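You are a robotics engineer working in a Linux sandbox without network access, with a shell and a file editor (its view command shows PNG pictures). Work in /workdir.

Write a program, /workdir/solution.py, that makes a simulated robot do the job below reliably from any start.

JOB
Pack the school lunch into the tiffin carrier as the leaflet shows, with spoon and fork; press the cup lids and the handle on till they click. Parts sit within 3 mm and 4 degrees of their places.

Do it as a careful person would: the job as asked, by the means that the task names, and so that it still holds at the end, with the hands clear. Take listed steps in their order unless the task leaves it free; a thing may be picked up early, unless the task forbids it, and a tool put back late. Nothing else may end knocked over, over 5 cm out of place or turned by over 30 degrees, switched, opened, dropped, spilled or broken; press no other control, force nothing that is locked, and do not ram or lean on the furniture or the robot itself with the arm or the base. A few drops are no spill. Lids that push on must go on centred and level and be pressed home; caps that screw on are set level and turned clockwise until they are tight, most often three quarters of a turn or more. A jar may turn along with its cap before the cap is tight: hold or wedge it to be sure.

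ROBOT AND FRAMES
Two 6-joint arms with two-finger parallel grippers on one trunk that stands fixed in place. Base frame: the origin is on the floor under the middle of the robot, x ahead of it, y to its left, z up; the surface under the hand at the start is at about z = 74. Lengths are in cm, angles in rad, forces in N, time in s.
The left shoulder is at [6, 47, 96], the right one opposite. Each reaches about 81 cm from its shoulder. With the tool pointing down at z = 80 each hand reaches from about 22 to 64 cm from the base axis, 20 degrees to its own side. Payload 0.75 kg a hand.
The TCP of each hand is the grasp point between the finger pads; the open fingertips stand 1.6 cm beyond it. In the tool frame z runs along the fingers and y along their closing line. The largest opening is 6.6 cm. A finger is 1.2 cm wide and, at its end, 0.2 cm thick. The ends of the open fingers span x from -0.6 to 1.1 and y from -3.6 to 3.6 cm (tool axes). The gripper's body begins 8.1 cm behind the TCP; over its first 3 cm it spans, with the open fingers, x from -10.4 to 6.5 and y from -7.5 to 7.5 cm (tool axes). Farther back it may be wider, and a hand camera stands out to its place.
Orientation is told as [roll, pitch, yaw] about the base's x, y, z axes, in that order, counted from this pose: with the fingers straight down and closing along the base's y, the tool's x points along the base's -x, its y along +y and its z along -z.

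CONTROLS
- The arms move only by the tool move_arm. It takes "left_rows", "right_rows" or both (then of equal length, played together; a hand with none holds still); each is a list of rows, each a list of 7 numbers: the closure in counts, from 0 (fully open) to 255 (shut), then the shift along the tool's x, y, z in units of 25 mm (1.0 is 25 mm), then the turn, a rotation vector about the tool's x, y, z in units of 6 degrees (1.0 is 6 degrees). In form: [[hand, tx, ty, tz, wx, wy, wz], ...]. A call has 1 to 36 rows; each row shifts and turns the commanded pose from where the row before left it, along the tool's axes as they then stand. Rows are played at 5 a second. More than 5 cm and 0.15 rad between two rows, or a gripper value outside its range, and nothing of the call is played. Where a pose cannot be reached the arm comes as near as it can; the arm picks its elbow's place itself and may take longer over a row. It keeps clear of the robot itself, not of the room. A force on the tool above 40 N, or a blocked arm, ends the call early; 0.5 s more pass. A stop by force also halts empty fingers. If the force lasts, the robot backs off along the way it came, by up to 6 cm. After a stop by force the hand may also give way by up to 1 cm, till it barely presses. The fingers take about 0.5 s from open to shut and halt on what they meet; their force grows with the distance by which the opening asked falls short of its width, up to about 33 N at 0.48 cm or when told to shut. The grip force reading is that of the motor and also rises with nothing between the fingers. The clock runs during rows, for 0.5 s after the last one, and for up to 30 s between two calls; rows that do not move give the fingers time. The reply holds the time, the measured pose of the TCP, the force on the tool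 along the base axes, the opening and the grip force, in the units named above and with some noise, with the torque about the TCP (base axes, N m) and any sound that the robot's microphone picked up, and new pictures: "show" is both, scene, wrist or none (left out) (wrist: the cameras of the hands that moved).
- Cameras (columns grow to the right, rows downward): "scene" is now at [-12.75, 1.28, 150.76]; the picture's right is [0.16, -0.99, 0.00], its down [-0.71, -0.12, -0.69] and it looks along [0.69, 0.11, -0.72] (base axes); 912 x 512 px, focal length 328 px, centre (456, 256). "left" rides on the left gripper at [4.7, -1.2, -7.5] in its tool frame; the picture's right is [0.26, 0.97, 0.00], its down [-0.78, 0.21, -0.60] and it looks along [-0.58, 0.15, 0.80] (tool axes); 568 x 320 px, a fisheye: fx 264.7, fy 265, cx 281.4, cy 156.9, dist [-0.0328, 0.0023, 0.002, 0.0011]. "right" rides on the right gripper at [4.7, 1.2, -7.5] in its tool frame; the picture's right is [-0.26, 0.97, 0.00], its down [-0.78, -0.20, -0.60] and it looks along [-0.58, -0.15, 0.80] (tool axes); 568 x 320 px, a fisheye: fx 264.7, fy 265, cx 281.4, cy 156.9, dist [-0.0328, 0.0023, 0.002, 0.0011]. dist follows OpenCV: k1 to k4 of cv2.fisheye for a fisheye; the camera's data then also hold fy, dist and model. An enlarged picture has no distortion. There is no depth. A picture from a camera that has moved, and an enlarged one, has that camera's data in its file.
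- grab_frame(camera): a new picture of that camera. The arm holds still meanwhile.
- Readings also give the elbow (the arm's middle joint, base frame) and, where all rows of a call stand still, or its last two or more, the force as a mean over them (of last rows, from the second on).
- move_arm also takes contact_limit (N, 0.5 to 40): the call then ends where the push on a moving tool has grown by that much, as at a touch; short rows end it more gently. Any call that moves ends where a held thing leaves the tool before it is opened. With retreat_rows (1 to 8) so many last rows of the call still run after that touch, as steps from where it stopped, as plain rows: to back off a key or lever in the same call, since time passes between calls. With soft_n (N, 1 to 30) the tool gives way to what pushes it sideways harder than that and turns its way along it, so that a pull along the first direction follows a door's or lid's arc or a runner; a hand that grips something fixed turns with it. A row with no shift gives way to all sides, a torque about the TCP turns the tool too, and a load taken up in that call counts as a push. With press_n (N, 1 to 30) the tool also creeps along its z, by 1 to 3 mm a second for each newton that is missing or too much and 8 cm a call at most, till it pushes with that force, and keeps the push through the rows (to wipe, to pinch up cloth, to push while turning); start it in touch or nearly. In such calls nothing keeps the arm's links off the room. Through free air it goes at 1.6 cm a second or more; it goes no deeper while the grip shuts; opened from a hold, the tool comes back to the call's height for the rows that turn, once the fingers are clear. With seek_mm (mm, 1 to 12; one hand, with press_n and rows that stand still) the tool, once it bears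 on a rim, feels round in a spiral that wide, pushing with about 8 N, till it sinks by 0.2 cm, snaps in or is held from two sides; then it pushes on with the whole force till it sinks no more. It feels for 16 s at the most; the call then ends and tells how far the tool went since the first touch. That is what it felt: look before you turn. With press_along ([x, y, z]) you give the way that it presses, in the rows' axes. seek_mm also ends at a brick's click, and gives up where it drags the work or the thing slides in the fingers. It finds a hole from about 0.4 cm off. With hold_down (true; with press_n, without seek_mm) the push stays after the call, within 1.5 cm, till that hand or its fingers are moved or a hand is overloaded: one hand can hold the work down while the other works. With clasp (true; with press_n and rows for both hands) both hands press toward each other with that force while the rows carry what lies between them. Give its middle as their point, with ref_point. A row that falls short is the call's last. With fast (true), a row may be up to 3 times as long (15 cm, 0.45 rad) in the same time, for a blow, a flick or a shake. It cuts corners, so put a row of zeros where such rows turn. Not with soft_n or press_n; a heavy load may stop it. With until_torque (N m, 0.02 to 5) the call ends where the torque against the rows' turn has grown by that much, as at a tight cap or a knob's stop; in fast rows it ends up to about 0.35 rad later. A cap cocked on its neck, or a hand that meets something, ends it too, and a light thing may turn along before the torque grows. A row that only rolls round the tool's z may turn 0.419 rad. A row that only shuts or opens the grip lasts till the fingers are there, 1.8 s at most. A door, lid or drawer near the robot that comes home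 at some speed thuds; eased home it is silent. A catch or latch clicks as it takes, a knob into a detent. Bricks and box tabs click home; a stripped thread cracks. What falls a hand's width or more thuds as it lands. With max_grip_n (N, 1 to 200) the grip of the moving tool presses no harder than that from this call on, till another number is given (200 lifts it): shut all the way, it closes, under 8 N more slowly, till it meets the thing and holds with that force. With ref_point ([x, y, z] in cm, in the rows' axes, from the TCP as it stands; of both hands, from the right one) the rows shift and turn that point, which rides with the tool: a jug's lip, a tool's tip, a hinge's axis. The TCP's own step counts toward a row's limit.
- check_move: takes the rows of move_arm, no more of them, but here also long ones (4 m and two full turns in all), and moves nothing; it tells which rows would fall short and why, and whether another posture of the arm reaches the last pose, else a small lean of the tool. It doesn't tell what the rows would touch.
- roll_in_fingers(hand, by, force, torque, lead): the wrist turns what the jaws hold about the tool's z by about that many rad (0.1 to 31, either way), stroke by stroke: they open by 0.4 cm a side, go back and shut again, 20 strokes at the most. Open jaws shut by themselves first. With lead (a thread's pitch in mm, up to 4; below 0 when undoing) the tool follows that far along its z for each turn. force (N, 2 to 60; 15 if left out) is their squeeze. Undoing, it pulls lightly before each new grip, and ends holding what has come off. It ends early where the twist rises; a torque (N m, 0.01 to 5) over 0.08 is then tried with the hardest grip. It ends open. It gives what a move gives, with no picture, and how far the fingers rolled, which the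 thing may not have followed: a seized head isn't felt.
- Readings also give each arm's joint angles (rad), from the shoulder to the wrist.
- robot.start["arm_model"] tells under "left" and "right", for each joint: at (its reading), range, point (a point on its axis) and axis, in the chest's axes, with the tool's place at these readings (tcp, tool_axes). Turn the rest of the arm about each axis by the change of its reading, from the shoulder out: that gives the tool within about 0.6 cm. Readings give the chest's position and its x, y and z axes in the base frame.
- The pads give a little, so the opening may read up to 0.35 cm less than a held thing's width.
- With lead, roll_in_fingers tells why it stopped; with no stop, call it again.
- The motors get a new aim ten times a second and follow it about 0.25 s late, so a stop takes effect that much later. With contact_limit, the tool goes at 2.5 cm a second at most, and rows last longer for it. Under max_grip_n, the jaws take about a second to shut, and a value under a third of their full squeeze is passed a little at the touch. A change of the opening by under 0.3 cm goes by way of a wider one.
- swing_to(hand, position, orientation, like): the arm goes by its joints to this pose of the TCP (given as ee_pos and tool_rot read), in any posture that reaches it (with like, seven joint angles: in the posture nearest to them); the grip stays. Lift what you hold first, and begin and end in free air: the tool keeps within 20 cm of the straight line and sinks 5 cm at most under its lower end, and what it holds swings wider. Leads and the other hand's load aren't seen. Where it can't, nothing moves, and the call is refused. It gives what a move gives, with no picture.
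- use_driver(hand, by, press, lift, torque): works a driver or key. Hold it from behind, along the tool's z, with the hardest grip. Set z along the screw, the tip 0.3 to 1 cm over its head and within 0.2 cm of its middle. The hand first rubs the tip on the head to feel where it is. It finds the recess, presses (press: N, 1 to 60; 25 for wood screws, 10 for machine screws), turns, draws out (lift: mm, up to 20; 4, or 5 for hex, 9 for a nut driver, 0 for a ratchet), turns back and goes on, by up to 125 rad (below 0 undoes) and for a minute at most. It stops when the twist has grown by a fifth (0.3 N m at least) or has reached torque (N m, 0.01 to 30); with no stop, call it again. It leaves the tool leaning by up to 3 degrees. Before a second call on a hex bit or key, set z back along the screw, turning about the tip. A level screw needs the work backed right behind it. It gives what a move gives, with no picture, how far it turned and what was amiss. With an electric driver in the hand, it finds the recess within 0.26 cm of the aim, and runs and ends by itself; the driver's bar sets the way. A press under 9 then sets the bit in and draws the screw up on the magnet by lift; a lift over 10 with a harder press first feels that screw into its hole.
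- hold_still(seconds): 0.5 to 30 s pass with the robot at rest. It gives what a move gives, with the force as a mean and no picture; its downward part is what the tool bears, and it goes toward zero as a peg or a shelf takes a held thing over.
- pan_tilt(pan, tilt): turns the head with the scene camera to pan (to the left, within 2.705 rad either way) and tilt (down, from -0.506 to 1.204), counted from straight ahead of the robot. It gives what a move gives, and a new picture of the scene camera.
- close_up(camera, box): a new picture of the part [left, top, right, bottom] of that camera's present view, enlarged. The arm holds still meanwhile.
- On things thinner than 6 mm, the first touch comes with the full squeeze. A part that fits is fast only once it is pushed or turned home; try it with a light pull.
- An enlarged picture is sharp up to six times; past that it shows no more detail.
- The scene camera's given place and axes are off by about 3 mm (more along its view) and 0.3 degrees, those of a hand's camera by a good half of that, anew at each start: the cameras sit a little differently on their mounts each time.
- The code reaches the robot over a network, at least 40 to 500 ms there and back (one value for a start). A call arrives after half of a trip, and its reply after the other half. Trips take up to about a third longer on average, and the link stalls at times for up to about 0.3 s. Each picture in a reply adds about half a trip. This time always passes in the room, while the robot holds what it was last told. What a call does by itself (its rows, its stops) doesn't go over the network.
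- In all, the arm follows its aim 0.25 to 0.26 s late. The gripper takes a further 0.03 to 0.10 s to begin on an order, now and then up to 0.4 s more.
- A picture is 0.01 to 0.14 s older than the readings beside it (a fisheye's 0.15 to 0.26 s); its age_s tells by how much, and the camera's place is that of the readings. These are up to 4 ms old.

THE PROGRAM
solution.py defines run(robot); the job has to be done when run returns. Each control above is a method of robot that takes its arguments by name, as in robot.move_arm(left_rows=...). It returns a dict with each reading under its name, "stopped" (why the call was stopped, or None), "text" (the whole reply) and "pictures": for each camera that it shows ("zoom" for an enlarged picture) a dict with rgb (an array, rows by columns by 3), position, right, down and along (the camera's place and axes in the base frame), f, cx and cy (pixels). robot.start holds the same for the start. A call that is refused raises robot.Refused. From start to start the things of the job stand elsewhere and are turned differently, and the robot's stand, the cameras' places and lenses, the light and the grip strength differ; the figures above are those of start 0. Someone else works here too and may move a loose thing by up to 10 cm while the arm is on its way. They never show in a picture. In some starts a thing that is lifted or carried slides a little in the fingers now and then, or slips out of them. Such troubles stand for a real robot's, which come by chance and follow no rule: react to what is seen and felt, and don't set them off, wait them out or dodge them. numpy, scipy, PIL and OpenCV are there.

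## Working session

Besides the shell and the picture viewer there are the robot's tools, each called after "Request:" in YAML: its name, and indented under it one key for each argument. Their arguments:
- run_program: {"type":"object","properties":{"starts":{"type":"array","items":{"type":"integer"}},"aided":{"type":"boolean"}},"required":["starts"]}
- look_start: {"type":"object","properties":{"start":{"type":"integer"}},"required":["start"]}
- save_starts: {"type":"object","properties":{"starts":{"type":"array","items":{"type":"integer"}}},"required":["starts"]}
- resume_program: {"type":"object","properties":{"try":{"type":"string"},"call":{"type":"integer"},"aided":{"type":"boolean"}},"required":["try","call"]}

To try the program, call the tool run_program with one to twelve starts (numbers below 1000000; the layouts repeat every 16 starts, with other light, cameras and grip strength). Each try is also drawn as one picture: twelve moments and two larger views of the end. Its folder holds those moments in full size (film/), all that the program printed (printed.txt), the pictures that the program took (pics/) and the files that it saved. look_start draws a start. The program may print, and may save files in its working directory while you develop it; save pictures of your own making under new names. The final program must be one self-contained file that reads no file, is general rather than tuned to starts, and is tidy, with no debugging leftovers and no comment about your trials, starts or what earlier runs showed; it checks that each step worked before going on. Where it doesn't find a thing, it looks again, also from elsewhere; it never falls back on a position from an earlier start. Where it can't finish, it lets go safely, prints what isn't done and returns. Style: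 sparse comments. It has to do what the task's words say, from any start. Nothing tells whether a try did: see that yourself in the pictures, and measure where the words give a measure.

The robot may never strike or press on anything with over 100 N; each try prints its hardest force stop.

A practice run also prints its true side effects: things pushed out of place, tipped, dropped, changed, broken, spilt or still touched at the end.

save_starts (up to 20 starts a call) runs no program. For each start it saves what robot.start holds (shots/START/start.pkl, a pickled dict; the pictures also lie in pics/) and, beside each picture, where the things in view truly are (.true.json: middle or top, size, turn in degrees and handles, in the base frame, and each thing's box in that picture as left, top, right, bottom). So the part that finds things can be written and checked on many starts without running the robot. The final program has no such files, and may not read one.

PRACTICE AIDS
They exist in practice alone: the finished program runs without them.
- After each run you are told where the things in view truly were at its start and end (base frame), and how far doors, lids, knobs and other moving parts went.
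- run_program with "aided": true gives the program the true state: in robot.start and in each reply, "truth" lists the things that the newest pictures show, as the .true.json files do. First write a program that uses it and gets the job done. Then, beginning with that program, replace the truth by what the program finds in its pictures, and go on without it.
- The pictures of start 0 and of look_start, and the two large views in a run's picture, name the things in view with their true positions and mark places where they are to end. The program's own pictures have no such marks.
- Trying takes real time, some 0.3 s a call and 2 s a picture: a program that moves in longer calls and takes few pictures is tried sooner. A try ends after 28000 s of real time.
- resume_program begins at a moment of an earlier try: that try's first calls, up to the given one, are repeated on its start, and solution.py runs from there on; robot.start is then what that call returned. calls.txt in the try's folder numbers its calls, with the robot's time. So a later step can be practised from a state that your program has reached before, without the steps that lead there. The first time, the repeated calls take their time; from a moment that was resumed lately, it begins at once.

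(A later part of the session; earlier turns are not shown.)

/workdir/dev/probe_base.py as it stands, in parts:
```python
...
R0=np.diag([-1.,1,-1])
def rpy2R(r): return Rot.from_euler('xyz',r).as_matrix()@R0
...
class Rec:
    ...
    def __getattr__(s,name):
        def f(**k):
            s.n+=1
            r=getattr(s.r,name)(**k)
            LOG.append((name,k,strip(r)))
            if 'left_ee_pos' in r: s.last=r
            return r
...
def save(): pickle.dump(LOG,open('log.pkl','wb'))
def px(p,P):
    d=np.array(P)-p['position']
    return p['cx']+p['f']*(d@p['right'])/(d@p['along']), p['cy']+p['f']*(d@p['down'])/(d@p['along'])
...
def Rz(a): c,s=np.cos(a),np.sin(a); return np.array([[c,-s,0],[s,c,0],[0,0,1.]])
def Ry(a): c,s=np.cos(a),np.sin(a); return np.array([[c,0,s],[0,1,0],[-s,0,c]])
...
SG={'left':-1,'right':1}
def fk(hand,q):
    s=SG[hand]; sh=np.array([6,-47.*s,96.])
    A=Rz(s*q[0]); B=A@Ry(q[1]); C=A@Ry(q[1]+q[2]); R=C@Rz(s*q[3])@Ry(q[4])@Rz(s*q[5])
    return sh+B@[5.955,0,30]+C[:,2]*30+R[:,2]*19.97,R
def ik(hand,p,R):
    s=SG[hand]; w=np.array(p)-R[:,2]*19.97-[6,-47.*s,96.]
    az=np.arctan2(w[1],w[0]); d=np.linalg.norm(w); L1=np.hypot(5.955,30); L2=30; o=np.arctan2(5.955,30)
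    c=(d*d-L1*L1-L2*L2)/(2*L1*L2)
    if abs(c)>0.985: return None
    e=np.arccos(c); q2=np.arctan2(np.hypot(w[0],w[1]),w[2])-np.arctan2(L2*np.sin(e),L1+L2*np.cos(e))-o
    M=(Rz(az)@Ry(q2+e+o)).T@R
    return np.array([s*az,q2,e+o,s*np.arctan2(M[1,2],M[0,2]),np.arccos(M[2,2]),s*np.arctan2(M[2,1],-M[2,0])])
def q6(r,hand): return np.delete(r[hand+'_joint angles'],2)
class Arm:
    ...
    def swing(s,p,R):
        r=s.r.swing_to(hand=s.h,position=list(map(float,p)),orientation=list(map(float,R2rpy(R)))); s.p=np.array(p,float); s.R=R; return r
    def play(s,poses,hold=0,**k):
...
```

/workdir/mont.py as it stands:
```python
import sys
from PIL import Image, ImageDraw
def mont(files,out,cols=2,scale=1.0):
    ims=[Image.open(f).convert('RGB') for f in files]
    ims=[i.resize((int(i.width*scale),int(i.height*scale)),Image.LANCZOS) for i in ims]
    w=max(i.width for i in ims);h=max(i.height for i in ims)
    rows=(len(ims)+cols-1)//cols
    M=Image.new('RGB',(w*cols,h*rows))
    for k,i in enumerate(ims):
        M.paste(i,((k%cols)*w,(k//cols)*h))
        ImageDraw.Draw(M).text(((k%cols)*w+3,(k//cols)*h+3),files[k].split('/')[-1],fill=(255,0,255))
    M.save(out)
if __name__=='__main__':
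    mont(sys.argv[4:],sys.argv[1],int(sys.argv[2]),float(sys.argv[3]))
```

```bash
cd /workdir; ls runs/005_start2/pics/*.png | xargs -n1 basename | tr '\n' ' '
```

```text
000_left.png 000_right.png 000_scene.png 003_scene.png 004_zoom.png 005_zoom.png 006_zoom.png 007_zoom.png 008_zoom.png 009_zoom.png 010_zoom.png 011_scene.png 014_zoom.png 018_zoom.png 021_zoom.png 025_zoom.png 029_zoom.png 032_scene.png 034_zoom.png 037_zoom.png 040_zoom.png 043_zoom.png 046_zoom.png 049_zoom.png 051_zoom.png 054_zoom.png 056_zoom.png 059_zoom.png 062_zoom.png 064_zoom.png 067_zoom.png 069_zoom.png 072_zoom.png 074_zoom.png 077_zoom.png 080_zoom.png 083_zoom.png 085_zoom.png 088_zoom.png 090_zoom.png 093_zoom.png 095_zoom.png 098_zoom.png 100_zoom.png 103_zoom.png 105_zoom.png 107_zoom.png 110_zoom.png 112_zoom.png 115_zoom.png 118_zoom.png 121_zoom.png 123_zoom.png 125_zoom.png 
```

```bash
cd /workdir && cat > dev/util.py <<'EOF'
import json,glob,pickle,os,sys
import numpy as np, cv2
from PIL import Image
sys.path.insert(0,'/workdir/dev')
def loadpic(path):
    d=json.load(open(path.replace('.png','.json')))
    d={k:(np.array(v,float) if isinstance(v,list) else v) for k,v in d.items()}
    d['rgb']=np.array(Image.open(path).convert('RGB')); d['path']=path
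    return d
def truth(s):
    T={}
    for c in ['scene','left','right']:
        for t in json.load(open(f'/workdir/shots/{s%16}/pics/000_{c}.true.json'))['things']:
            T[(t['name'],tuple(t['centre']))]=t
    return list(T.values())
def zooms(D):
    log=pickle.load(open(D+'/log.pkl','rb')); fs=sorted(glob.glob(D+'/pics/*_zoom.png'),key=lambda f:int(os.path.basename(f).split('_')[0])); out=[]; last=None;i=0
    for n,k,r in log:
        if 'left_ee_pos' in r: last=r
        if n=='close_up':
            p=loadpic(fs[i]); i+=1; p.update(r['pictures']['zoom']); p['cam']=k['camera']; p['state']=last; out.append(p)
    return out
EOF
cat > dev/t1.py <<'EOF'
from util import *
from probe_base import *
Z=zooms('/workdir/runs/005_start2')
ims=[]
for p in Z[7:12]:
    st=p['state']; R=rpy2R(st['left_tool_rot']); t=np.array(st['left_ee_pos'])
    im=np.clip((p['rgb']/255.)**0.6*255,0,255).astype(np.uint8).copy()
    d=t-p['position']; ax=1 if abs(R[:,0]@d)>abs(R[:,1]@d) else 0
    for a in range(-12,13,2):
        A=px(p,t+R[:,ax]*a+R[:,2]*2);B=px(p,t+R[:,ax]*a-R[:,2]*16)
        cv2.line(im,tuple(np.int32(A)),tuple(np.int32(B)),(255,0,0) if a==0 else (0,200,0),1)
        cv2.putText(im,str(a),tuple(np.int32(A)),0,0.4,(0,0,255))
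    for z in range(-16,3,2):
        A=px(p,t+R[:,ax]*-12+R[:,2]*z);B=px(p,t+R[:,ax]*12+R[:,2]*z)
        cv2.line(im,tuple(np.int32(A)),tuple(np.int32(B)),(255,0,0) if z==0 else (0,200,0),1)
    print(im.shape,ax,np.linalg.norm(d))
    ims.append(im)
Image.fromarray(np.vstack([np.hstack(ims[:2]),np.hstack(ims[2:4])])).save('/workdir/pics/a.png')
EOF
cd dev && python3 t1.py
```

```text
(512, 912, 3) 0 65.4930698623908
(512, 912, 3) 1 65.53969255344428
(512, 912, 3) 1 65.52664038389273
(512, 912, 3) 0 65.48005650577892
(512, 912, 3) 1 65.43095979733141
```

View /workdir/pics/a.png

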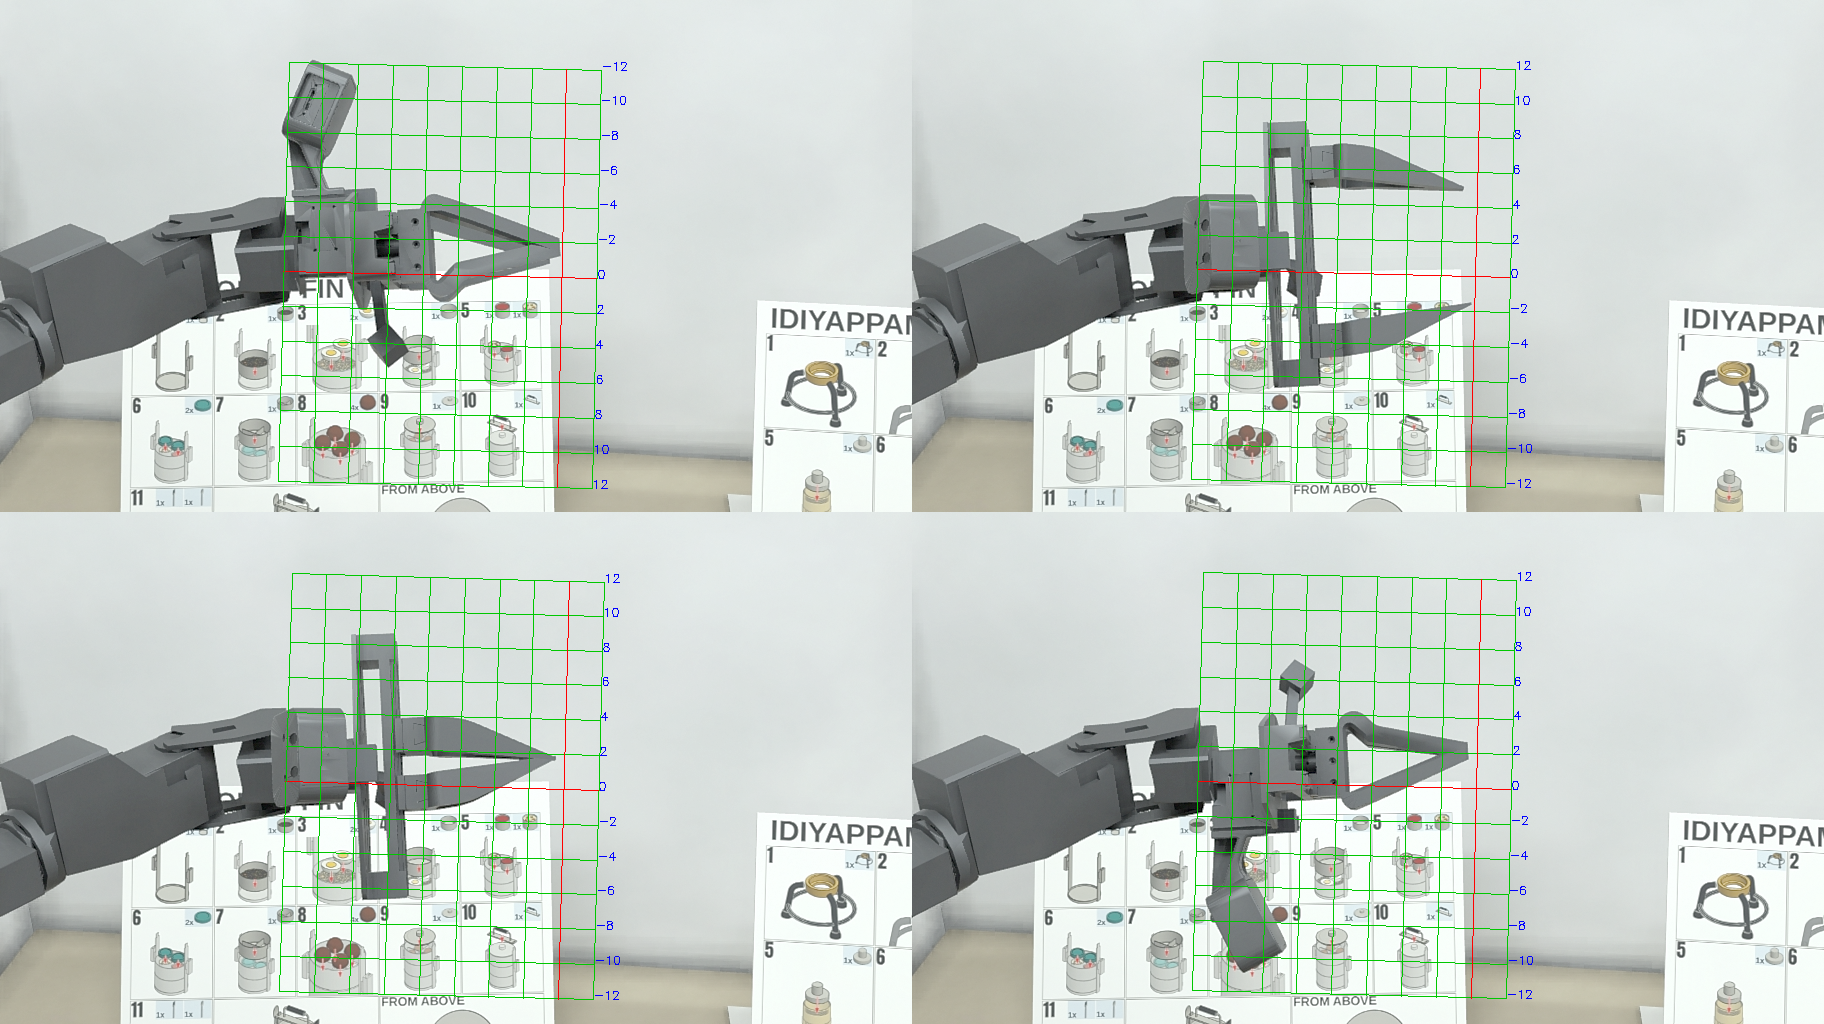

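```bash
cd /workdir && python3 mont.py pics/a.png 4 0.8 $(ls runs/005_start2/pics/*_zoom.png | sed -n 13,20p)
```

```text
(no output)
```

View /workdir/pics/a.png

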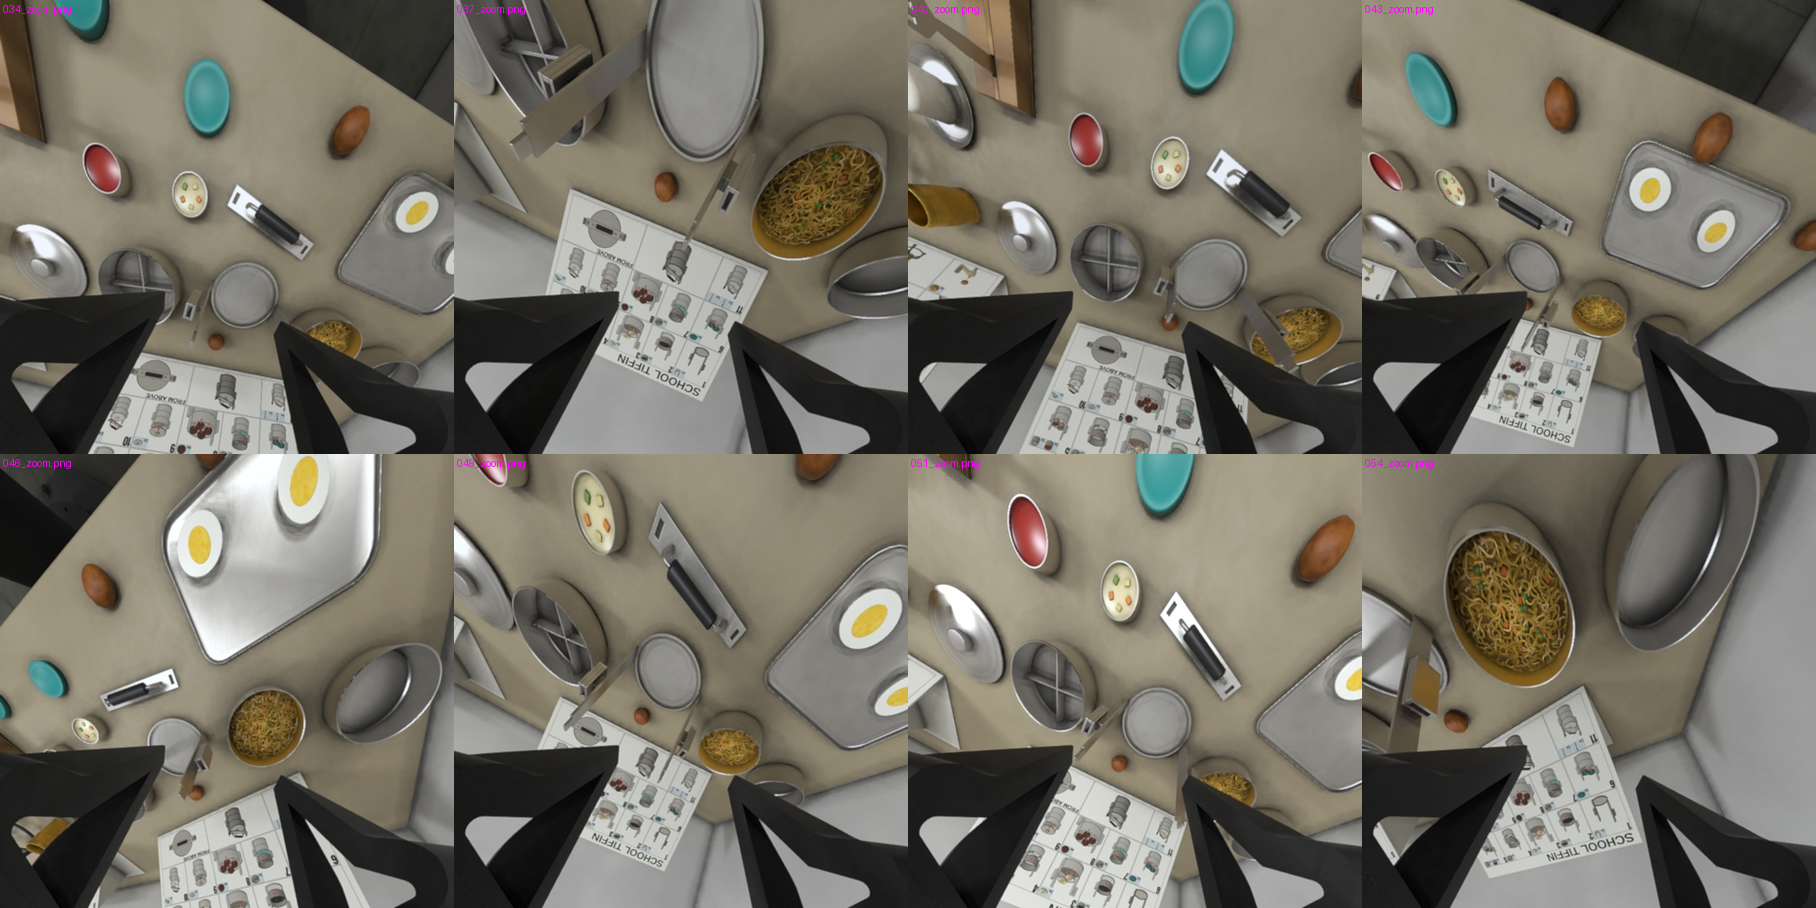

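```bash
cd /workdir && cat > dev/vis0.py <<'EOF'
from util import *
from probe_base import *
from scipy.optimize import least_squares
from scipy.ndimage import map_coordinates
class Cam:
    def __init__(s,p):
        R=np.column_stack([p['right'],p['down'],p['along']]); u,_,v=np.linalg.svd(R); s.R=u@v; s.t=np.array(p['position'],float)
        s.R_0,s.t_0=s.R.copy(),s.t.copy()
        s.f,s.c=p['f'],np.array([p['cx'],p['cy']]); s.rgb=p['rgb']; s.p=p
        s.lab=cv2.cvtColor(cv2.GaussianBlur(s.rgb.astype(np.float32)/255,(0,0),0.7),cv2.COLOR_RGB2Lab)
    def px(s,P,R=None,t=None):
        d=(np.asarray(P)-(s.t if t is None else t))@(s.R if R is None else R)
        return s.c+s.f*d[...,:2]/np.maximum(d[...,2:],1e-3)
    def ray(s,uv):
        uv=np.asarray(uv,float); d=np.concatenate([(uv-s.c)/s.f,np.ones(uv.shape[:-1]+(1,))],-1); return d@s.R.T
    def on(s,uv,z):
        d=s.ray(uv); return s.t+d*((z-s.t[2])/d[...,2:])
    def top(s,z,x0,x1,y0,y1,k):
        X,Y=np.meshgrid(np.arange(x0,x1,1/k),np.arange(y0,y1,1/k),indexing='ij')
        uv=s.px(np.stack([X,Y,X*0+z],-1)).astype(np.float32)
        return cv2.remap(s.rgb,uv[...,0],uv[...,1],cv2.INTER_LINEAR)
def circle(c,r,z,n=60,a0=0,a1=2*np.pi,ry=None,yaw=0):
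    a=a0+(a1-a0)*(np.arange(n)+.5)/n; ry=r if ry is None else ry
    P=np.stack([r*np.cos(a),ry*np.sin(a),a*0],1)@Rz(yaw).T+[c[0],c[1],z]
    T=np.stack([-r*np.sin(a),ry*np.cos(a),a*0],1)@Rz(yaw).T
    return P,T/np.linalg.norm(T,axis=1,keepdims=True)
def blobs(cam,z=76):
    im=cam.top(z,22,72,-25,68,6).astype(np.float32)
    ok=im.sum(2)>100
    tab=np.median(im[ok],0); im=im/tab*[165,152,128]
    hsv=cv2.cvtColor(np.clip(im/255,0,1).astype(np.float32),cv2.COLOR_RGB2HSV); H,S,V=hsv[...,0],hsv[...,1],hsv[...,2]
    out=[]
    for name,m,lo,hi in (('fritter',(H>10)&(H<33)&(S>.55)&(V>.2),6,16),('egg',(H>40)&(H<60)&(S>.45)&(V>.75),2.5,6),('sauce',((H<8)|(H>345))&(S>.3)&(V>.3),7,15)):
        m=cv2.morphologyEx(m.astype(np.uint8),cv2.MORPH_OPEN,np.ones((3,3)))
        n,l,st,ce=cv2.connectedComponentsWithStats(m)
        for i in range(1,n):
            if lo<st[i,4]/36<hi and st[i,4]/(st[i,2]*st[i,3])>.65 and ok[cv2.dilate((l==i).astype(np.uint8),np.ones((5,5)))>0].all(): out.append((name,np.array([22+ce[i,1]/6,-25+ce[i,0]/6,z])))
    return out
def draw(cam,pts,path=None,k=1,col=(255,0,255),im=None):
    if im is None: im=cv2.resize(cam.rgb,None,fx=k,fy=k,interpolation=cv2.INTER_CUBIC)
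    for u in cam.px(pts):
        u=(u+.5)*k-.5
        if 0<=u[0]<im.shape[1]-1 and 0<=u[1]<im.shape[0]-1: im[int(u[1]+.5),int(u[0]+.5)]=col
    if path: Image.fromarray(im).save(path)
    return im
def edges(cam,P,T,reach,step=.5):
    u=cam.px(P); d=cam.px(P+T*.01)-u; d/=np.linalg.norm(d,axis=1,keepdims=True)+1e-12; n=np.stack([d[:,1],-d[:,0]],1)
    s=np.arange(-reach,reach+.01,step)
    uv=(u[:,None]+n[:,None]*s[None,:,None]).astype(np.float32)
    prof=sum(cv2.remap(cam.lab,(uv[...,0]+d[:,:1]*k).astype(np.float32),(uv[...,1]+d[:,1:]*k).astype(np.float32),cv2.INTER_LINEAR,borderMode=cv2.BORDER_REPLICATE) for k in (-1,0,1))/3
    h,w=cam.rgb.shape[:2]
    ok=(u[:,0]>2)&(u[:,0]<w-3)&(u[:,1]>2)&(u[:,1]<h-3)&(((P-cam.t)@cam.R[:,2])>1)
    return u,n,s,prof,ok
EOF
cat > dev/t2.py <<'EOF'
from vis0 import *
s=2
Z=zooms(f'/workdir/runs/005_start{s}'); TR=truth(s)
def model():
    P=[]
    for t in TR:
        c=t['centre']; n=t['name']; zt=t['foot_top_z'][1]
        if n.endswith('tin'): P.append(circle(c,5.85,zt,80)[0]);P.append(circle(c,5.85,74,40)[0])
        if 'cup' in n: P.append(circle(c,2.2,zt,40)[0]);P.append(circle(c,2.2,74,20)[0])
        if 'egg' in n: P.append(circle(c,2.55,zt,40,ry=2.05,yaw=np.radians(t['yaw']))[0])
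        if 'frame' in n: P.append(circle(c,5.85,74,60)[0])
    return np.vstack(P)
ims=[draw(Cam(p),model()) for p in Z[:7]]
Image.fromarray(np.vstack([np.hstack([ims[0],ims[1]]),np.hstack([ims[4],ims[5]])])).save('/workdir/pics/a.png')
EOF
cd dev && python3 t2.py
```

```text
(no output)
```

View /workdir/pics/a.png

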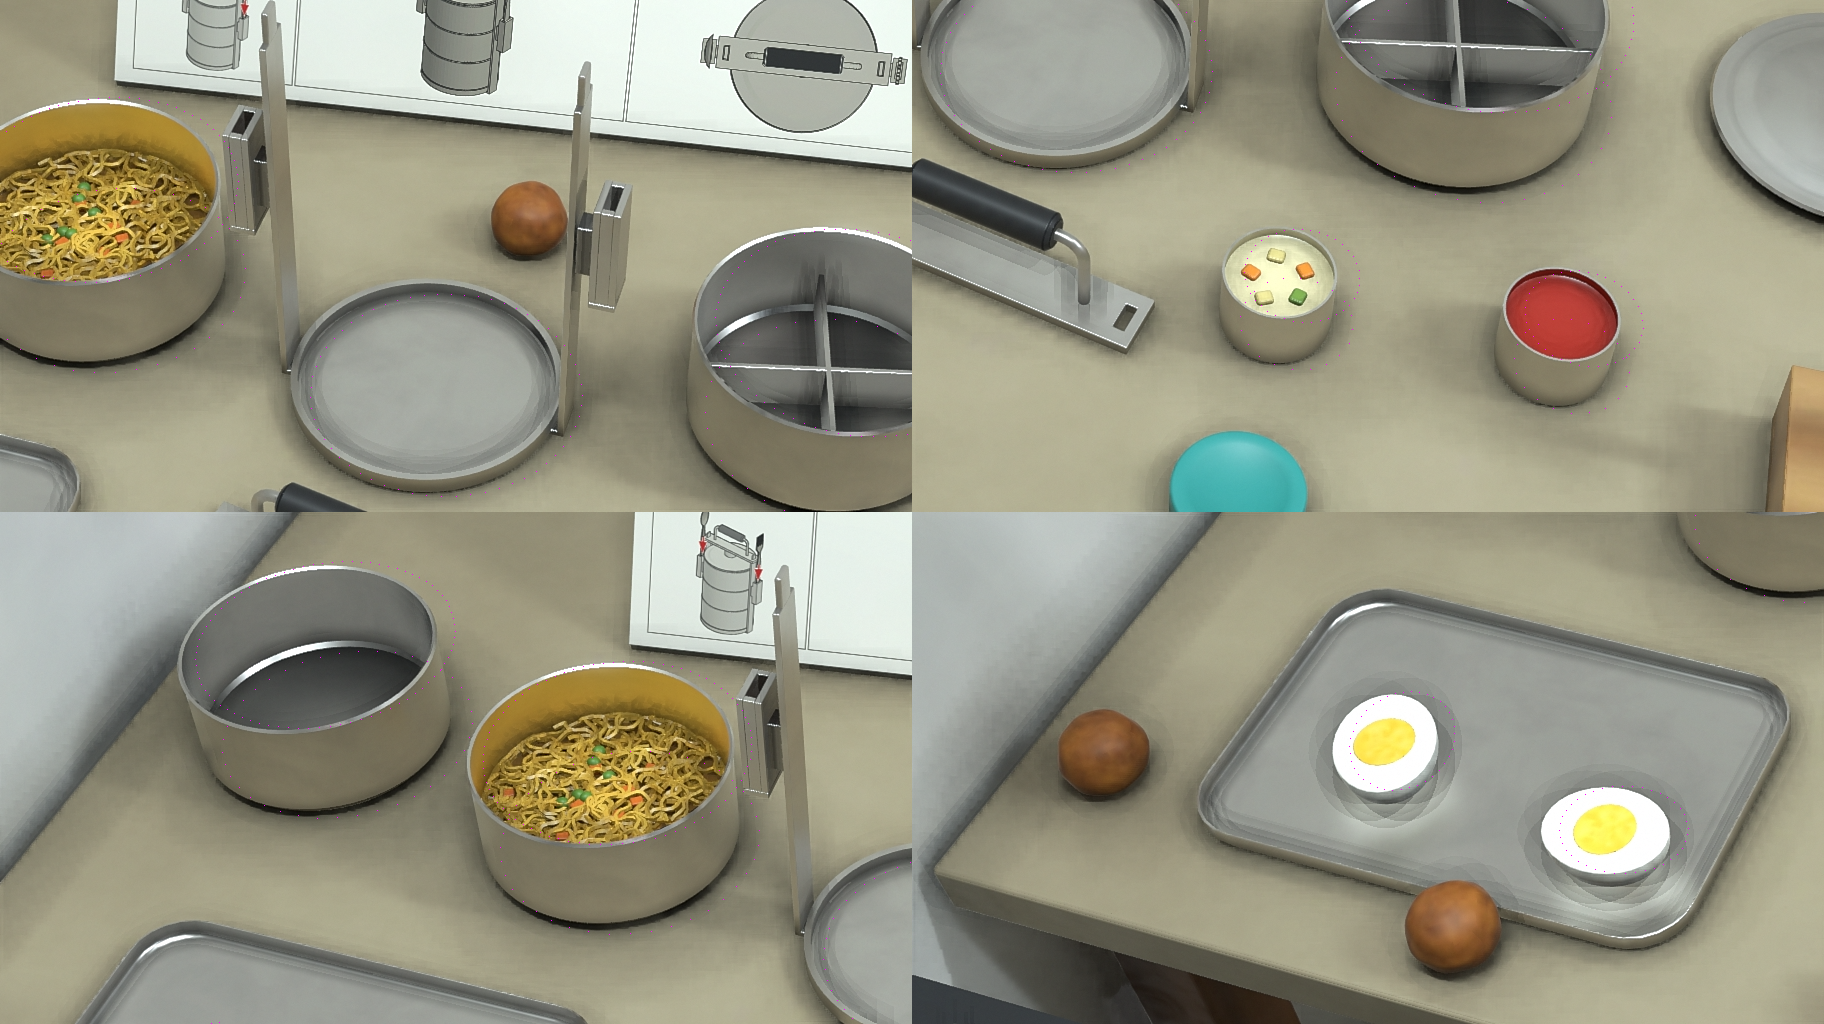

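```bash
cd /workdir && cat > dev/t3.py <<'EOF'
from vis0 import *
def model(TR,cam):
    L=[]
    for t in TR:
        c=t['centre']; n=t['name']; zt=t['foot_top_z'][1]
        if n.endswith('tin'): L.append(circle(c,5.78,zt,80)+('ridge',))
        if 'cup' in n: L.append(circle(c,2.15,zt,40)+('ridge',))
        if 'egg' in n: L.append(circle(c,2.55,zt-.03,40,ry=2.05,yaw=np.radians(t['yaw']))+('step',))
        if 'frame' in n: L.append(circle(c,5.72,75.0,60)+('ridge',))
        if 'fritter' in n:
            S=np.array([1.72,1.72,1.5]); d=(np.array(c)-cam.t)/S; D=np.linalg.norm(d); d/=D
            e1=np.cross(d,[1,0.1,0]);e1/=np.linalg.norm(e1);e2=np.cross(d,e1);a=np.arange(30)/30*2*np.pi
            P=(np.outer(np.cos(a),e1)+np.outer(np.sin(a),e2))*np.sqrt(1-1/D**2)-d/D; T=(np.outer(-np.sin(a),e1)+np.outer(np.cos(a),e2))*S
            L.append((P*S+c,T/np.linalg.norm(T,axis=1,keepdims=True),'chroma'))
    return L
def upd(cam,x,R,t): return Rot.from_rotvec(x[:3]).as_matrix()@R,t+x[3:]
def refine(cam,TR,reaches=(8,5,3,2,2),prior=(0.1,2)):
    for reach in reaches:
        PP=[];UU=[];NN=[]
        for P,T,kind in model(TR,cam):
            u,n,s,prof,ok=edges(cam,P,T,reach+2)
            if kind=='ridge':
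                L=prof[...,0]; sc=np.minimum(L[:,4:-4]-L[:,:-8],L[:,4:-4]-L[:,8:]); ss=s[4:-4]
                ok&=L.min(1)>14
            else:
                w=[1,1,1] if kind=='step' else [.1,1.5,1]
                sc=np.linalg.norm((prof[:,2:]-prof[:,:-2])*w,axis=2)[:,3:-3]; ss=s[4:-4]; ok&=prof[...,0].min(1)>14
            i=np.clip(sc.argmax(1),1,len(ss)-2); r=np.arange(len(i)); a,b,c=sc[r,i-1],sc[r,i],sc[r,i+1]
            o=ss[i]+.5*np.clip(.5*(a-c)/np.minimum(a-2*b+c,-1e-6),-1,1); ok&=b>2.5
            PP.append(P[ok]);UU.append((u+n*o[:,None])[ok]);NN.append(n[ok])
        P,U,N=map(np.vstack,(PP,UU,NN)); R,t=cam.R,cam.t
        if len(P)<30: return None
        f=lambda x: np.r_[((cam.px(P,*upd(cam,x,R,t))-U)*N).sum(1),x[:3]/prior[0]*.3,x[3:]/prior[1]*.3]
        sol=least_squares(f,np.zeros(6),loss='cauchy',f_scale=max(.6,reach/5)); cam.R,cam.t=upd(cam,sol.x,R,t)
    r=f(sol.x)[:-6]; return len(P),np.mean(abs(r)<1),np.sqrt(np.diag(np.linalg.inv(sol.jac.T@sol.jac)))
def coarse(cam,TR):
    B=blobs(cam); O=[];U=[]
    for n,p in B:
        c=[t for t in TR if n in t['name']]; d=[np.linalg.norm(p[:2]-t['centre'][:2]) for t in c]
        if min(d)<4:
            t=c[int(np.argmin(d))]; O.append(t['centre'][:2]+[{'fritter':t['centre'][2],'egg':t['foot_top_z'][1],'sauce':76.7}[n]]); U.append(cam.px(p))
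    if len(O)<2: return 0
    R,t=cam.R,cam.t;O=np.array(O);U=np.array(U)
    sol=least_squares(lambda x: np.r_[(cam.px(O,*upd(cam,x,R,t))-U).ravel(),x[:3]/.04,x[3:]/.7],np.zeros(6))
    cam.R,cam.t=upd(cam,sol.x,R,t); return len(O)
if __name__=='__main__':
  for s in (2,6):
    Z=zooms(f'/workdir/runs/005_start{s}'); TR=truth(s); out=[]; ims=[]
    for p in Z[12:]:
        cam=Cam(p); n=coarse(cam,TR); res=refine(cam,TR) if n else None
        if not res: continue
        st=p['state']; w=Rot.from_matrix(cam.R@cam.R_0.T).as_rotvec(); tcp=np.array(st['left_ee_pos'])
        dt=cam.t+cam.R@cam.R_0.T@(tcp-cam.t_0)-tcp
        if s==2: print(n,res[0],round(res[1],2),np.round(tcp),np.round(q6(st,'left'),2),np.round(np.degrees(w),1),np.round(dt,2))
        out.append(dict(q=q6(st,'left'),R=cam.R,t=cam.t,R0=cam.R_0,t0=cam.t_0,n=res[0],inl=res[1],sd=res[2],st=st,path=p['path']))
        ims.append(draw(cam,np.vstack([m[0] for m in model(TR,cam)])))
    pickle.dump(out,open(f'cal{s}.pkl','wb'))
    if s==2: Image.fromarray(np.hstack(ims[:3])).save('/workdir/pics/a.png')
EOF
cd dev && python3 t3.py
```

```text
4 317 0.88 [ 36.  36. 100.] [ 0.35 -0.33  2.14 -0.02  0.99  0.27] [-5.4 -0.   5.5] [-0.18 -0.47  0.45]
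2 267 0.93 [48. 21. 99.] [ 0.58  0.31  1.4  -0.05  1.21  0.77] [-5.1  0.8  5.2] [-0.3  -0.39  0.31]
2 268 0.88 [44. 42. 99.] [ 0.12  0.11  1.66 -0.    1.39 -0.68] [-4.1 -1.   5.7] [ 0.02 -0.36  0.14]
2 304 0.9 [ 44.  41. 100.] [ 0.12 -0.08  1.92  0.1   1.   -1.6 ] [-5.1 -0.7  5.8] [-0.01 -0.1   0.45]
2 279 0.86 [ 54.  51. 101.] [-0.08  0.47  1.07  0.    1.62 -1.65] [-3.5 -2.1  4.8] [-0.17 -0.13  0.08]
2 208 0.96 [ 45.  16. 100.] [ 0.7   0.15  1.7  -0.14  0.75  0.87] [-5.6  1.8  5.3] [-0.31 -0.3   0.47]
2 228 0.85 [ 44.  50. 100.] [-0.09  0.1   1.65 -0.    1.42 -0.88] [-3.4 -1.7  5.5] [ 0.21 -0.32  0.15]
3 224 0.82 [ 36.  19. 100.] [ 0.75 -0.05  1.9  -0.    0.88  1.58] [-5.   2.3  5.8] [-0.21 -0.46  0.57]
2 199 0.9 [ 43.  43. 100.] [ 0.16 -0.14  1.98 -0.13  0.95 -0.82] [-5.4 -1.2  5.4] [-0.13 -0.21  0.24]
3 249 0.87 [42. 52. 99.] [-0.13  0.04  1.75 -0.    1.38 -0.12] [-3.5 -2.1  5.6] [ 0.18 -0.21  0.12]
3 205 0.85 [48. 50. 98.] [-0.08  0.25  1.52  0.    1.41  1.48] [-3.9 -2.1  5.5] [0.06 0.12 0.04]
5 285 0.92 [35. 39. 99.] [ 0.26 -0.16  2.   -0.    1.32  0.28] [-4.1 -0.7  5.8] [-0.09 -0.66  0.2 ]
2 209 0.9 [52. 48. 98.] [-0.02  0.36  1.33 -0.    1.47  1.54] [-3.9 -1.9  5.3] [0.01 0.07 0.11]
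2 196 0.94 [ 45.  13. 100.] [ 0.72  0.64  0.82 -0.    1.71 -0.85] [-3.9  1.4  4.5] [-0.51 -0.54  0.21]
3 231 0.88 [ 37.  50. 101.] [-0.1  -0.11  1.88 -0.    1.4   1.46] [-3.7 -2.3  5.5] [ 0.06 -0.09  0.06]
2 274 0.92 [41. 42. 99.] [ 0.14  0.02  1.79 -0.    1.36 -1.43] [-3.9 -0.9  5.8] [ 0.03 -0.46  0.19]
```

```bash
cd /workdir && cat > dev/t4.py <<'EOF'
from t3 import *
def grav(hand,q):
    s=SG[hand]; A=Rz(s*q[0]); B=A@Ry(q[1]); C=A@Ry(q[1]+q[2]); D=C@Rz(s*q[3]); R=D@Ry(q[4])
    el=B@[5.955,0,30]; wr=el+C[:,2]*30
    ms=[(.8,el*.68),(.32,el+C[:,2]*13),(.41,el+C[:,2]*25),(.11,wr+R[:,2]*4.5),(.9,wr+R[:,2]*11)]
    t=lambda ax,o,i: sum(ax@np.cross(c-o,[0,0,-9.81*m]) for m,c in ms[i:])/100
    return np.array([0,t(A[:,1],0,0),t(A[:,1],el,1),t(s*C[:,2],el,2),t(D[:,1],wr,3),0])
CT=np.array([4.7,-1.2,-7.5])
def mount(o):
    p,R=np.array(o['st']['left_ee_pos']),rpy2R(o['st']['left_tool_rot']); return R.T@o['R0'],R.T@(o['t0']-p)
def pred(x,o,M):
    p0,R0_=fk('left',o['q']); g=grav('left',o['q'])
    p,R=fk('left',o['q']+x[:6]+np.r_[0,x[12:16],0]*g)
    pr,Rr=np.array(o['st']['left_ee_pos']),rpy2R(o['st']['left_tool_rot'])
    Rb=Rot.from_rotvec(x[16:19]).as_matrix(); sh=np.array([6,47,96])
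    Rt=Rb@R@R0_.T@Rr; pt=Rb@(p+pr-p0-sh)+sh+x[19:22]
    return Rt@Rot.from_rotvec(x[6:9]).as_matrix()@M[0],pt+Rt@(M[1]+x[9:12])
def resid(x,O,M):
    r=[]
    for o in O:
        R,t=pred(x,o,M); w=Rot.from_matrix(o['R']@R.T).as_rotvec(); c=t+np.array([0,0,76-t[2]])+[0,0,0]
        r.append(np.r_[w,o['t']+o['R']@R.T@(c-t)-c])
    return np.array(r)
def fit(O,M,sig):
    sol=least_squares(lambda x: np.r_[(resid(x*sig,O,M)/[.004,.004,.002,.05,.05,.1]).ravel(),x],np.zeros(22),loss='soft_l1'); return sol.x*sig
if __name__=='__main__':
  for s in (2,6):
    O=[o for o in pickle.load(open(f'cal{s}.pkl','rb')) if o['inl']>.75]; M=mount(O[0])
    if s==2: print(M, [np.round(fk('left',o['q'])[0]-o['st']['left_ee_pos'],2) for o in O[:4]])
    full=np.r_[[.1]*6,[.004]*3,[.2]*3,[.01,.01,.03,.03],[.01]*3,[.5]*3]
    x=fit(O,M,full)
    Z=zooms(f'/workdir/runs/005_start{s}'); TR=truth(s); O=[]
    for p in Z[12:]:
        cam=Cam(p); st=p['state']; o=dict(q=q6(st,'left'),R0=cam.R_0,t0=cam.t_0,st=st,path=p['path'])
        cam.R,cam.t=pred(x,o,M); res=refine(cam,TR,(10,6,4,3,2,2),(.02,.5))
        if res and res[1]>.75 and res[0]>120: o.update(R=cam.R,t=cam.t,n=res[0],inl=res[1],sd=res[2]); O.append(o)
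    pickle.dump(O,open(f'calb{s}.pkl','wb'))
    print(s,len(O))
    for name,m in (('off',[1]*12+[0]*10),('off+sag',[1]*16+[0]*6),('off+base',[1]*12+[0]*4+[1]*6),('all',[1]*22)):
        x=fit(O,M,full*(np.array(m)+1e-6)); r=resid(x,O,M)
        print(name,np.round(np.degrees(x[:6]),2),np.round(np.degrees(x[6:9]),2),np.round(x[9:12],2),np.round(x[12:16],4),np.round(np.degrees(x[16:19]),2),np.round(x[19:],2),'\n   rms',np.round(np.degrees(r[:,:3].std(0)),2),np.round(r[:,3:].std(0),2))
EOF
cd dev && python3 t4.py
```

```text
(array([[ 2.54852059e-01, -7.76160761e-01, -5.76736423e-01],
       [ 9.66979771e-01,  2.05018617e-01,  1.51385237e-01],
       [ 7.42423148e-04, -5.96273293e-01,  8.02781171e-01]]), array([ 4.67939939, -1.23034245, -7.52544875])) [array([-0.04, -0.04, -0.02]), array([ 0.04,  0.03, -0.03]), array([ 0.  , -0.03,  0.08]), array([-0.03,  0.04, -0.01])]
2 35
off [-1.1  -0.87  0.85  3.72 -1.62  3.78] [ 0.18 -0.14 -0.02] [0.23 0.1  0.01] [ 0.  0.  0. -0.] [-0.  0. -0.] [-0.  0. -0.] 
   rms [0.21 0.24 0.1 ] [0.13 0.24 0.16]
off+sag [-1.13 -1.78  2.62  3.73 -1.73  3.73] [ 0.18 -0.12 -0.02] [0.2  0.06 0.04] [ 0.0017 -0.0062  0.0163  0.0051] [-0.  0.  0.] [-0.  0. -0.] 
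   rms [0.23 0.31 0.09] [0.12 0.22 0.1 ]
off+base [-1.13  0.41 -0.75  3.76 -1.5   3.72] [ 0.04 -0.05 -0.  ] [-0.01 -0.06 -0.02] [-0.  0. -0. -0.] [-0.18 -0.02  0.01] [-0.89  0.36 -0.02] 
   rms [0.17 0.24 0.1 ] [0.03 0.03 0.07]
all [-1.15  1.12 -1.42  3.78 -1.4   3.72] [ 0.04 -0.04 -0.  ] [-0.01 -0.06 -0.16] [-0.0008  0.0015 -0.0042 -0.0047] [-0.2  -0.17  0.01] [-0.97  0.37 -0.12] 
   rms [0.16 0.21 0.1 ] [0.02 0.03 0.06]
6 28
off [-0.27 -1.75  2.12  2.1  -3.63  0.24] [ 0.25 -0.22 -0.02] [0.52 0.13 0.01] [ 0. -0.  0. -0.] [-0.  0.  0.] [-0.  0.  0.] 
   rms [0.24 0.27 0.12] [0.14 0.32 0.3 ]
off+sag [-0.3  -3.29  6.45  2.09 -3.87  0.2 ] [ 0.35 -0.24 -0.02] [ 0.49  0.14 -0.06] [ 0.0034 -0.016   0.0233  0.0125] [0. 0. 0.] [-0.  0. -0.] 
   rms [0.32 0.43 0.12] [0.1  0.29 0.1 ]
off+base [-0.73  0.05 -0.08  2.28 -3.64 -0.25] [ 0.23 -0.08 -0.02] [ 0.24  0.1  -0.04] [-0. -0. -0.  0.] [0.19 0.09 0.01] [-1.32  0.11  0.23] 
   rms [0.15 0.26 0.11] [0.03 0.03 0.07]
all [-0.73  0.27  0.25  2.29 -3.59 -0.25] [ 0.23 -0.08 -0.02] [ 0.24  0.1  -0.11] [-0.0002 -0.0018 -0.0005 -0.0002] [0.19 0.05 0.01] [-1.33  0.12  0.15] 
   rms [0.16 0.25 0.11] [0.03 0.03 0.07]
```

```bash
cd /workdir
cat > dev/t5.py <<'EOF'
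from t4 import *
for s in (2,6):
    log=pickle.load(open(f'/workdir/runs/005_start{s}/log.pkl','rb'))
    E=[];D=[];G=[];F=[]
    for n,k,r in log:
        if n=='swing_to' and k['hand']=='left': p=np.array(k['position']);R=rpy2R(k['orientation']); q0=ik('left',p,R)
        if n=='move_arm' and 'left_rows' in k:
            for row in k['left_rows']:
                p=p+R@row[1:4]*2.5; R=R@Rot.from_rotvec(np.radians(6)*np.array(row[4:])).as_matrix()
            if k['left_rows'][-1][1:]==[0]*6 and p[2]<104:
                qc=ik('left',p,R); q=ik('left',r['left_ee_pos'],rpy2R(r['left_tool_rot']))
                if q is None: print('none',r['left_ee_pos'],p); continue
                E.append(qc-q);D.append(qc-q0);G.append(grav('left',q));q0=qc;F.append(r['left_force'])
    E,D,G=map(np.array,(E,D,G))
    for j in range(6):
        m=abs(D[:,j])>.04; A=np.c_[np.sign(D[m,j]),np.ones(m.sum()),G[m,j],np.sign(D[m,j])*abs(G[m,j])]
        if j in(0,5): A=A[:,:2]
        c=np.linalg.lstsq(A,E[m,j]*1e3,rcond=None)[0]
        print(s,j,m.sum(),np.round(c,2),'rms mrad',np.round(np.std(A@c-E[m,j]*1e3),2),'G',np.round([G[:,j].min(),G[:,j].max()],1))
    if s==2: print(np.round(np.c_[E*1e3,np.sign(D)*(abs(D)>.04)][:14],1))
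EOF
cd dev && python3 t5.py
```

```text
2 0 33 [ 3.84 -0.24] rms mrad 2.66 G [0. 0.]
2 1 33 [ 9.01 -0.85 -1.86  0.1 ] rms mrad 4.17 G [3.7 9.7]
2 2 36 [ 22.66 -53.57   9.11  -3.25] rms mrad 5.89 G [4.2 4.9]
2 3 20 [  1.45   2.58 -20.29 -14.09] rms mrad 3.83 G [-0.2  0.3]
2 4 36 [  3.4    1.46 -13.94  -5.27] rms mrad 3.53 G [-0.   0.6]
2 5 36 [ 5.8  -2.05] rms mrad 3.93 G [0. 0.]
[[  1.9  -8.9 -20.9   1.4   3.4   2.1   1.    1.   -1.    0.    1.    1. ]
 [ -8.2 -25.5  -1.9  10.2  -8.8 -11.5  -1.   -1.    1.   -1.   -1.   -1. ]
 [  4.7 -14.3 -10.4   3.2  -2.6   4.4   1.    1.   -1.    1.    1.    1. ]
 [ -2.2 -14.8  -1.9  -2.2  -7.4  -2.4  -1.   -1.    1.   -1.   -1.   -1. ]
 [ -3.4  -0.9 -23.9   2.1   4.   -5.6  -1.    1.   -1.    0.    1.   -1. ]
 [  4.8 -18.4   2.8  -7.1 -11.1   7.    1.   -1.    1.   -1.   -1.    1. ]
 [ -3.4 -10.4 -13.3   2.6  -1.3  -3.3  -1.    1.   -1.    1.    1.   -1. ]
 [ -4.9 -22.4  -3.3   0.   -8.4  -9.5  -1.   -1.    1.   -1.   -1.   -1. ]
 [ -3.9  -9.3  -9.1   2.1  -1.8  -3.4  -0.    0.   -1.    1.    1.   -1. ]
 [  2.   -8.6 -19.9   0.2   5.2   3.1   1.    1.   -1.   -0.    1.    1. ]
 [ -8.3 -26.5   0.5   6.5  -6.7 -13.9  -1.   -1.    1.   -1.   -1.   -1. ]
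 [  1.4 -11.1 -14.4   7.1  -4.6 -10.7   1.    0.   -1.    1.    1.   -1. ]
 [ -5.2  -5.2 -18.6   2.7   2.2   2.8  -1.    1.   -1.   -0.    1.    1. ]
 [ -5.5  -3.2 -27.6  -0.3   9.8  -4.5  -0.    1.   -1.   -1.    1.   -1. ]]
6 0 33 [ 4.12 -0.13] rms mrad 2.55 G [0. 0.]
6 1 33 [ 0.41 -1.56 -2.08  1.32] rms mrad 2.62 G [3.7 9.7]
6 2 36 [-17.   -28.25   3.71   5.49] rms mrad 4.77 G [4.2 4.9]
6 3 20 [  1.32   2.61 -53.36 -29.65] rms mrad 4.81 G [-0.2  0.3]
6 4 36 [ 0.19  0.43 -8.03  4.43] rms mrad 4.06 G [-0.   0.6]
6 5 36 [ 5.35 -2.29] rms mrad 6.62 G [0. 0.]
```

```bash
cd /workdir && cat dev/probe_base.py > solution.py; cat >> solution.py <<'EOF'
def run(robot):
    robot=Rec(robot)
    L=Arm(robot,'left'); Rr=Arm(robot,'right')
    L.swing([45,35,100],R0)
    q0=ik('left',L.p,L.R)
    def st(dq,hold=2,tag=''):
        r=L.play([fk('left',q0+dq)],hold=hold)
        q=ik('left',r['left_ee_pos'],rpy2R(r['left_tool_rot']))
        print(tag,np.round(dq*1e3).astype(int),np.round((q-q0)*1e3,1),r['left_force'])
    for j in range(6):
        for a in (40,40,40,-40,-40,0,0,4,8,12,16,20,24,28,24,20,16,12,8,4,0,-4,-8,-12,-16,-20,0):
            dq=np.zeros(6); dq[j]=a*1e-3; st(dq,tag=f'j{j}')
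    save()
EOF
```

```text
(no output)
```

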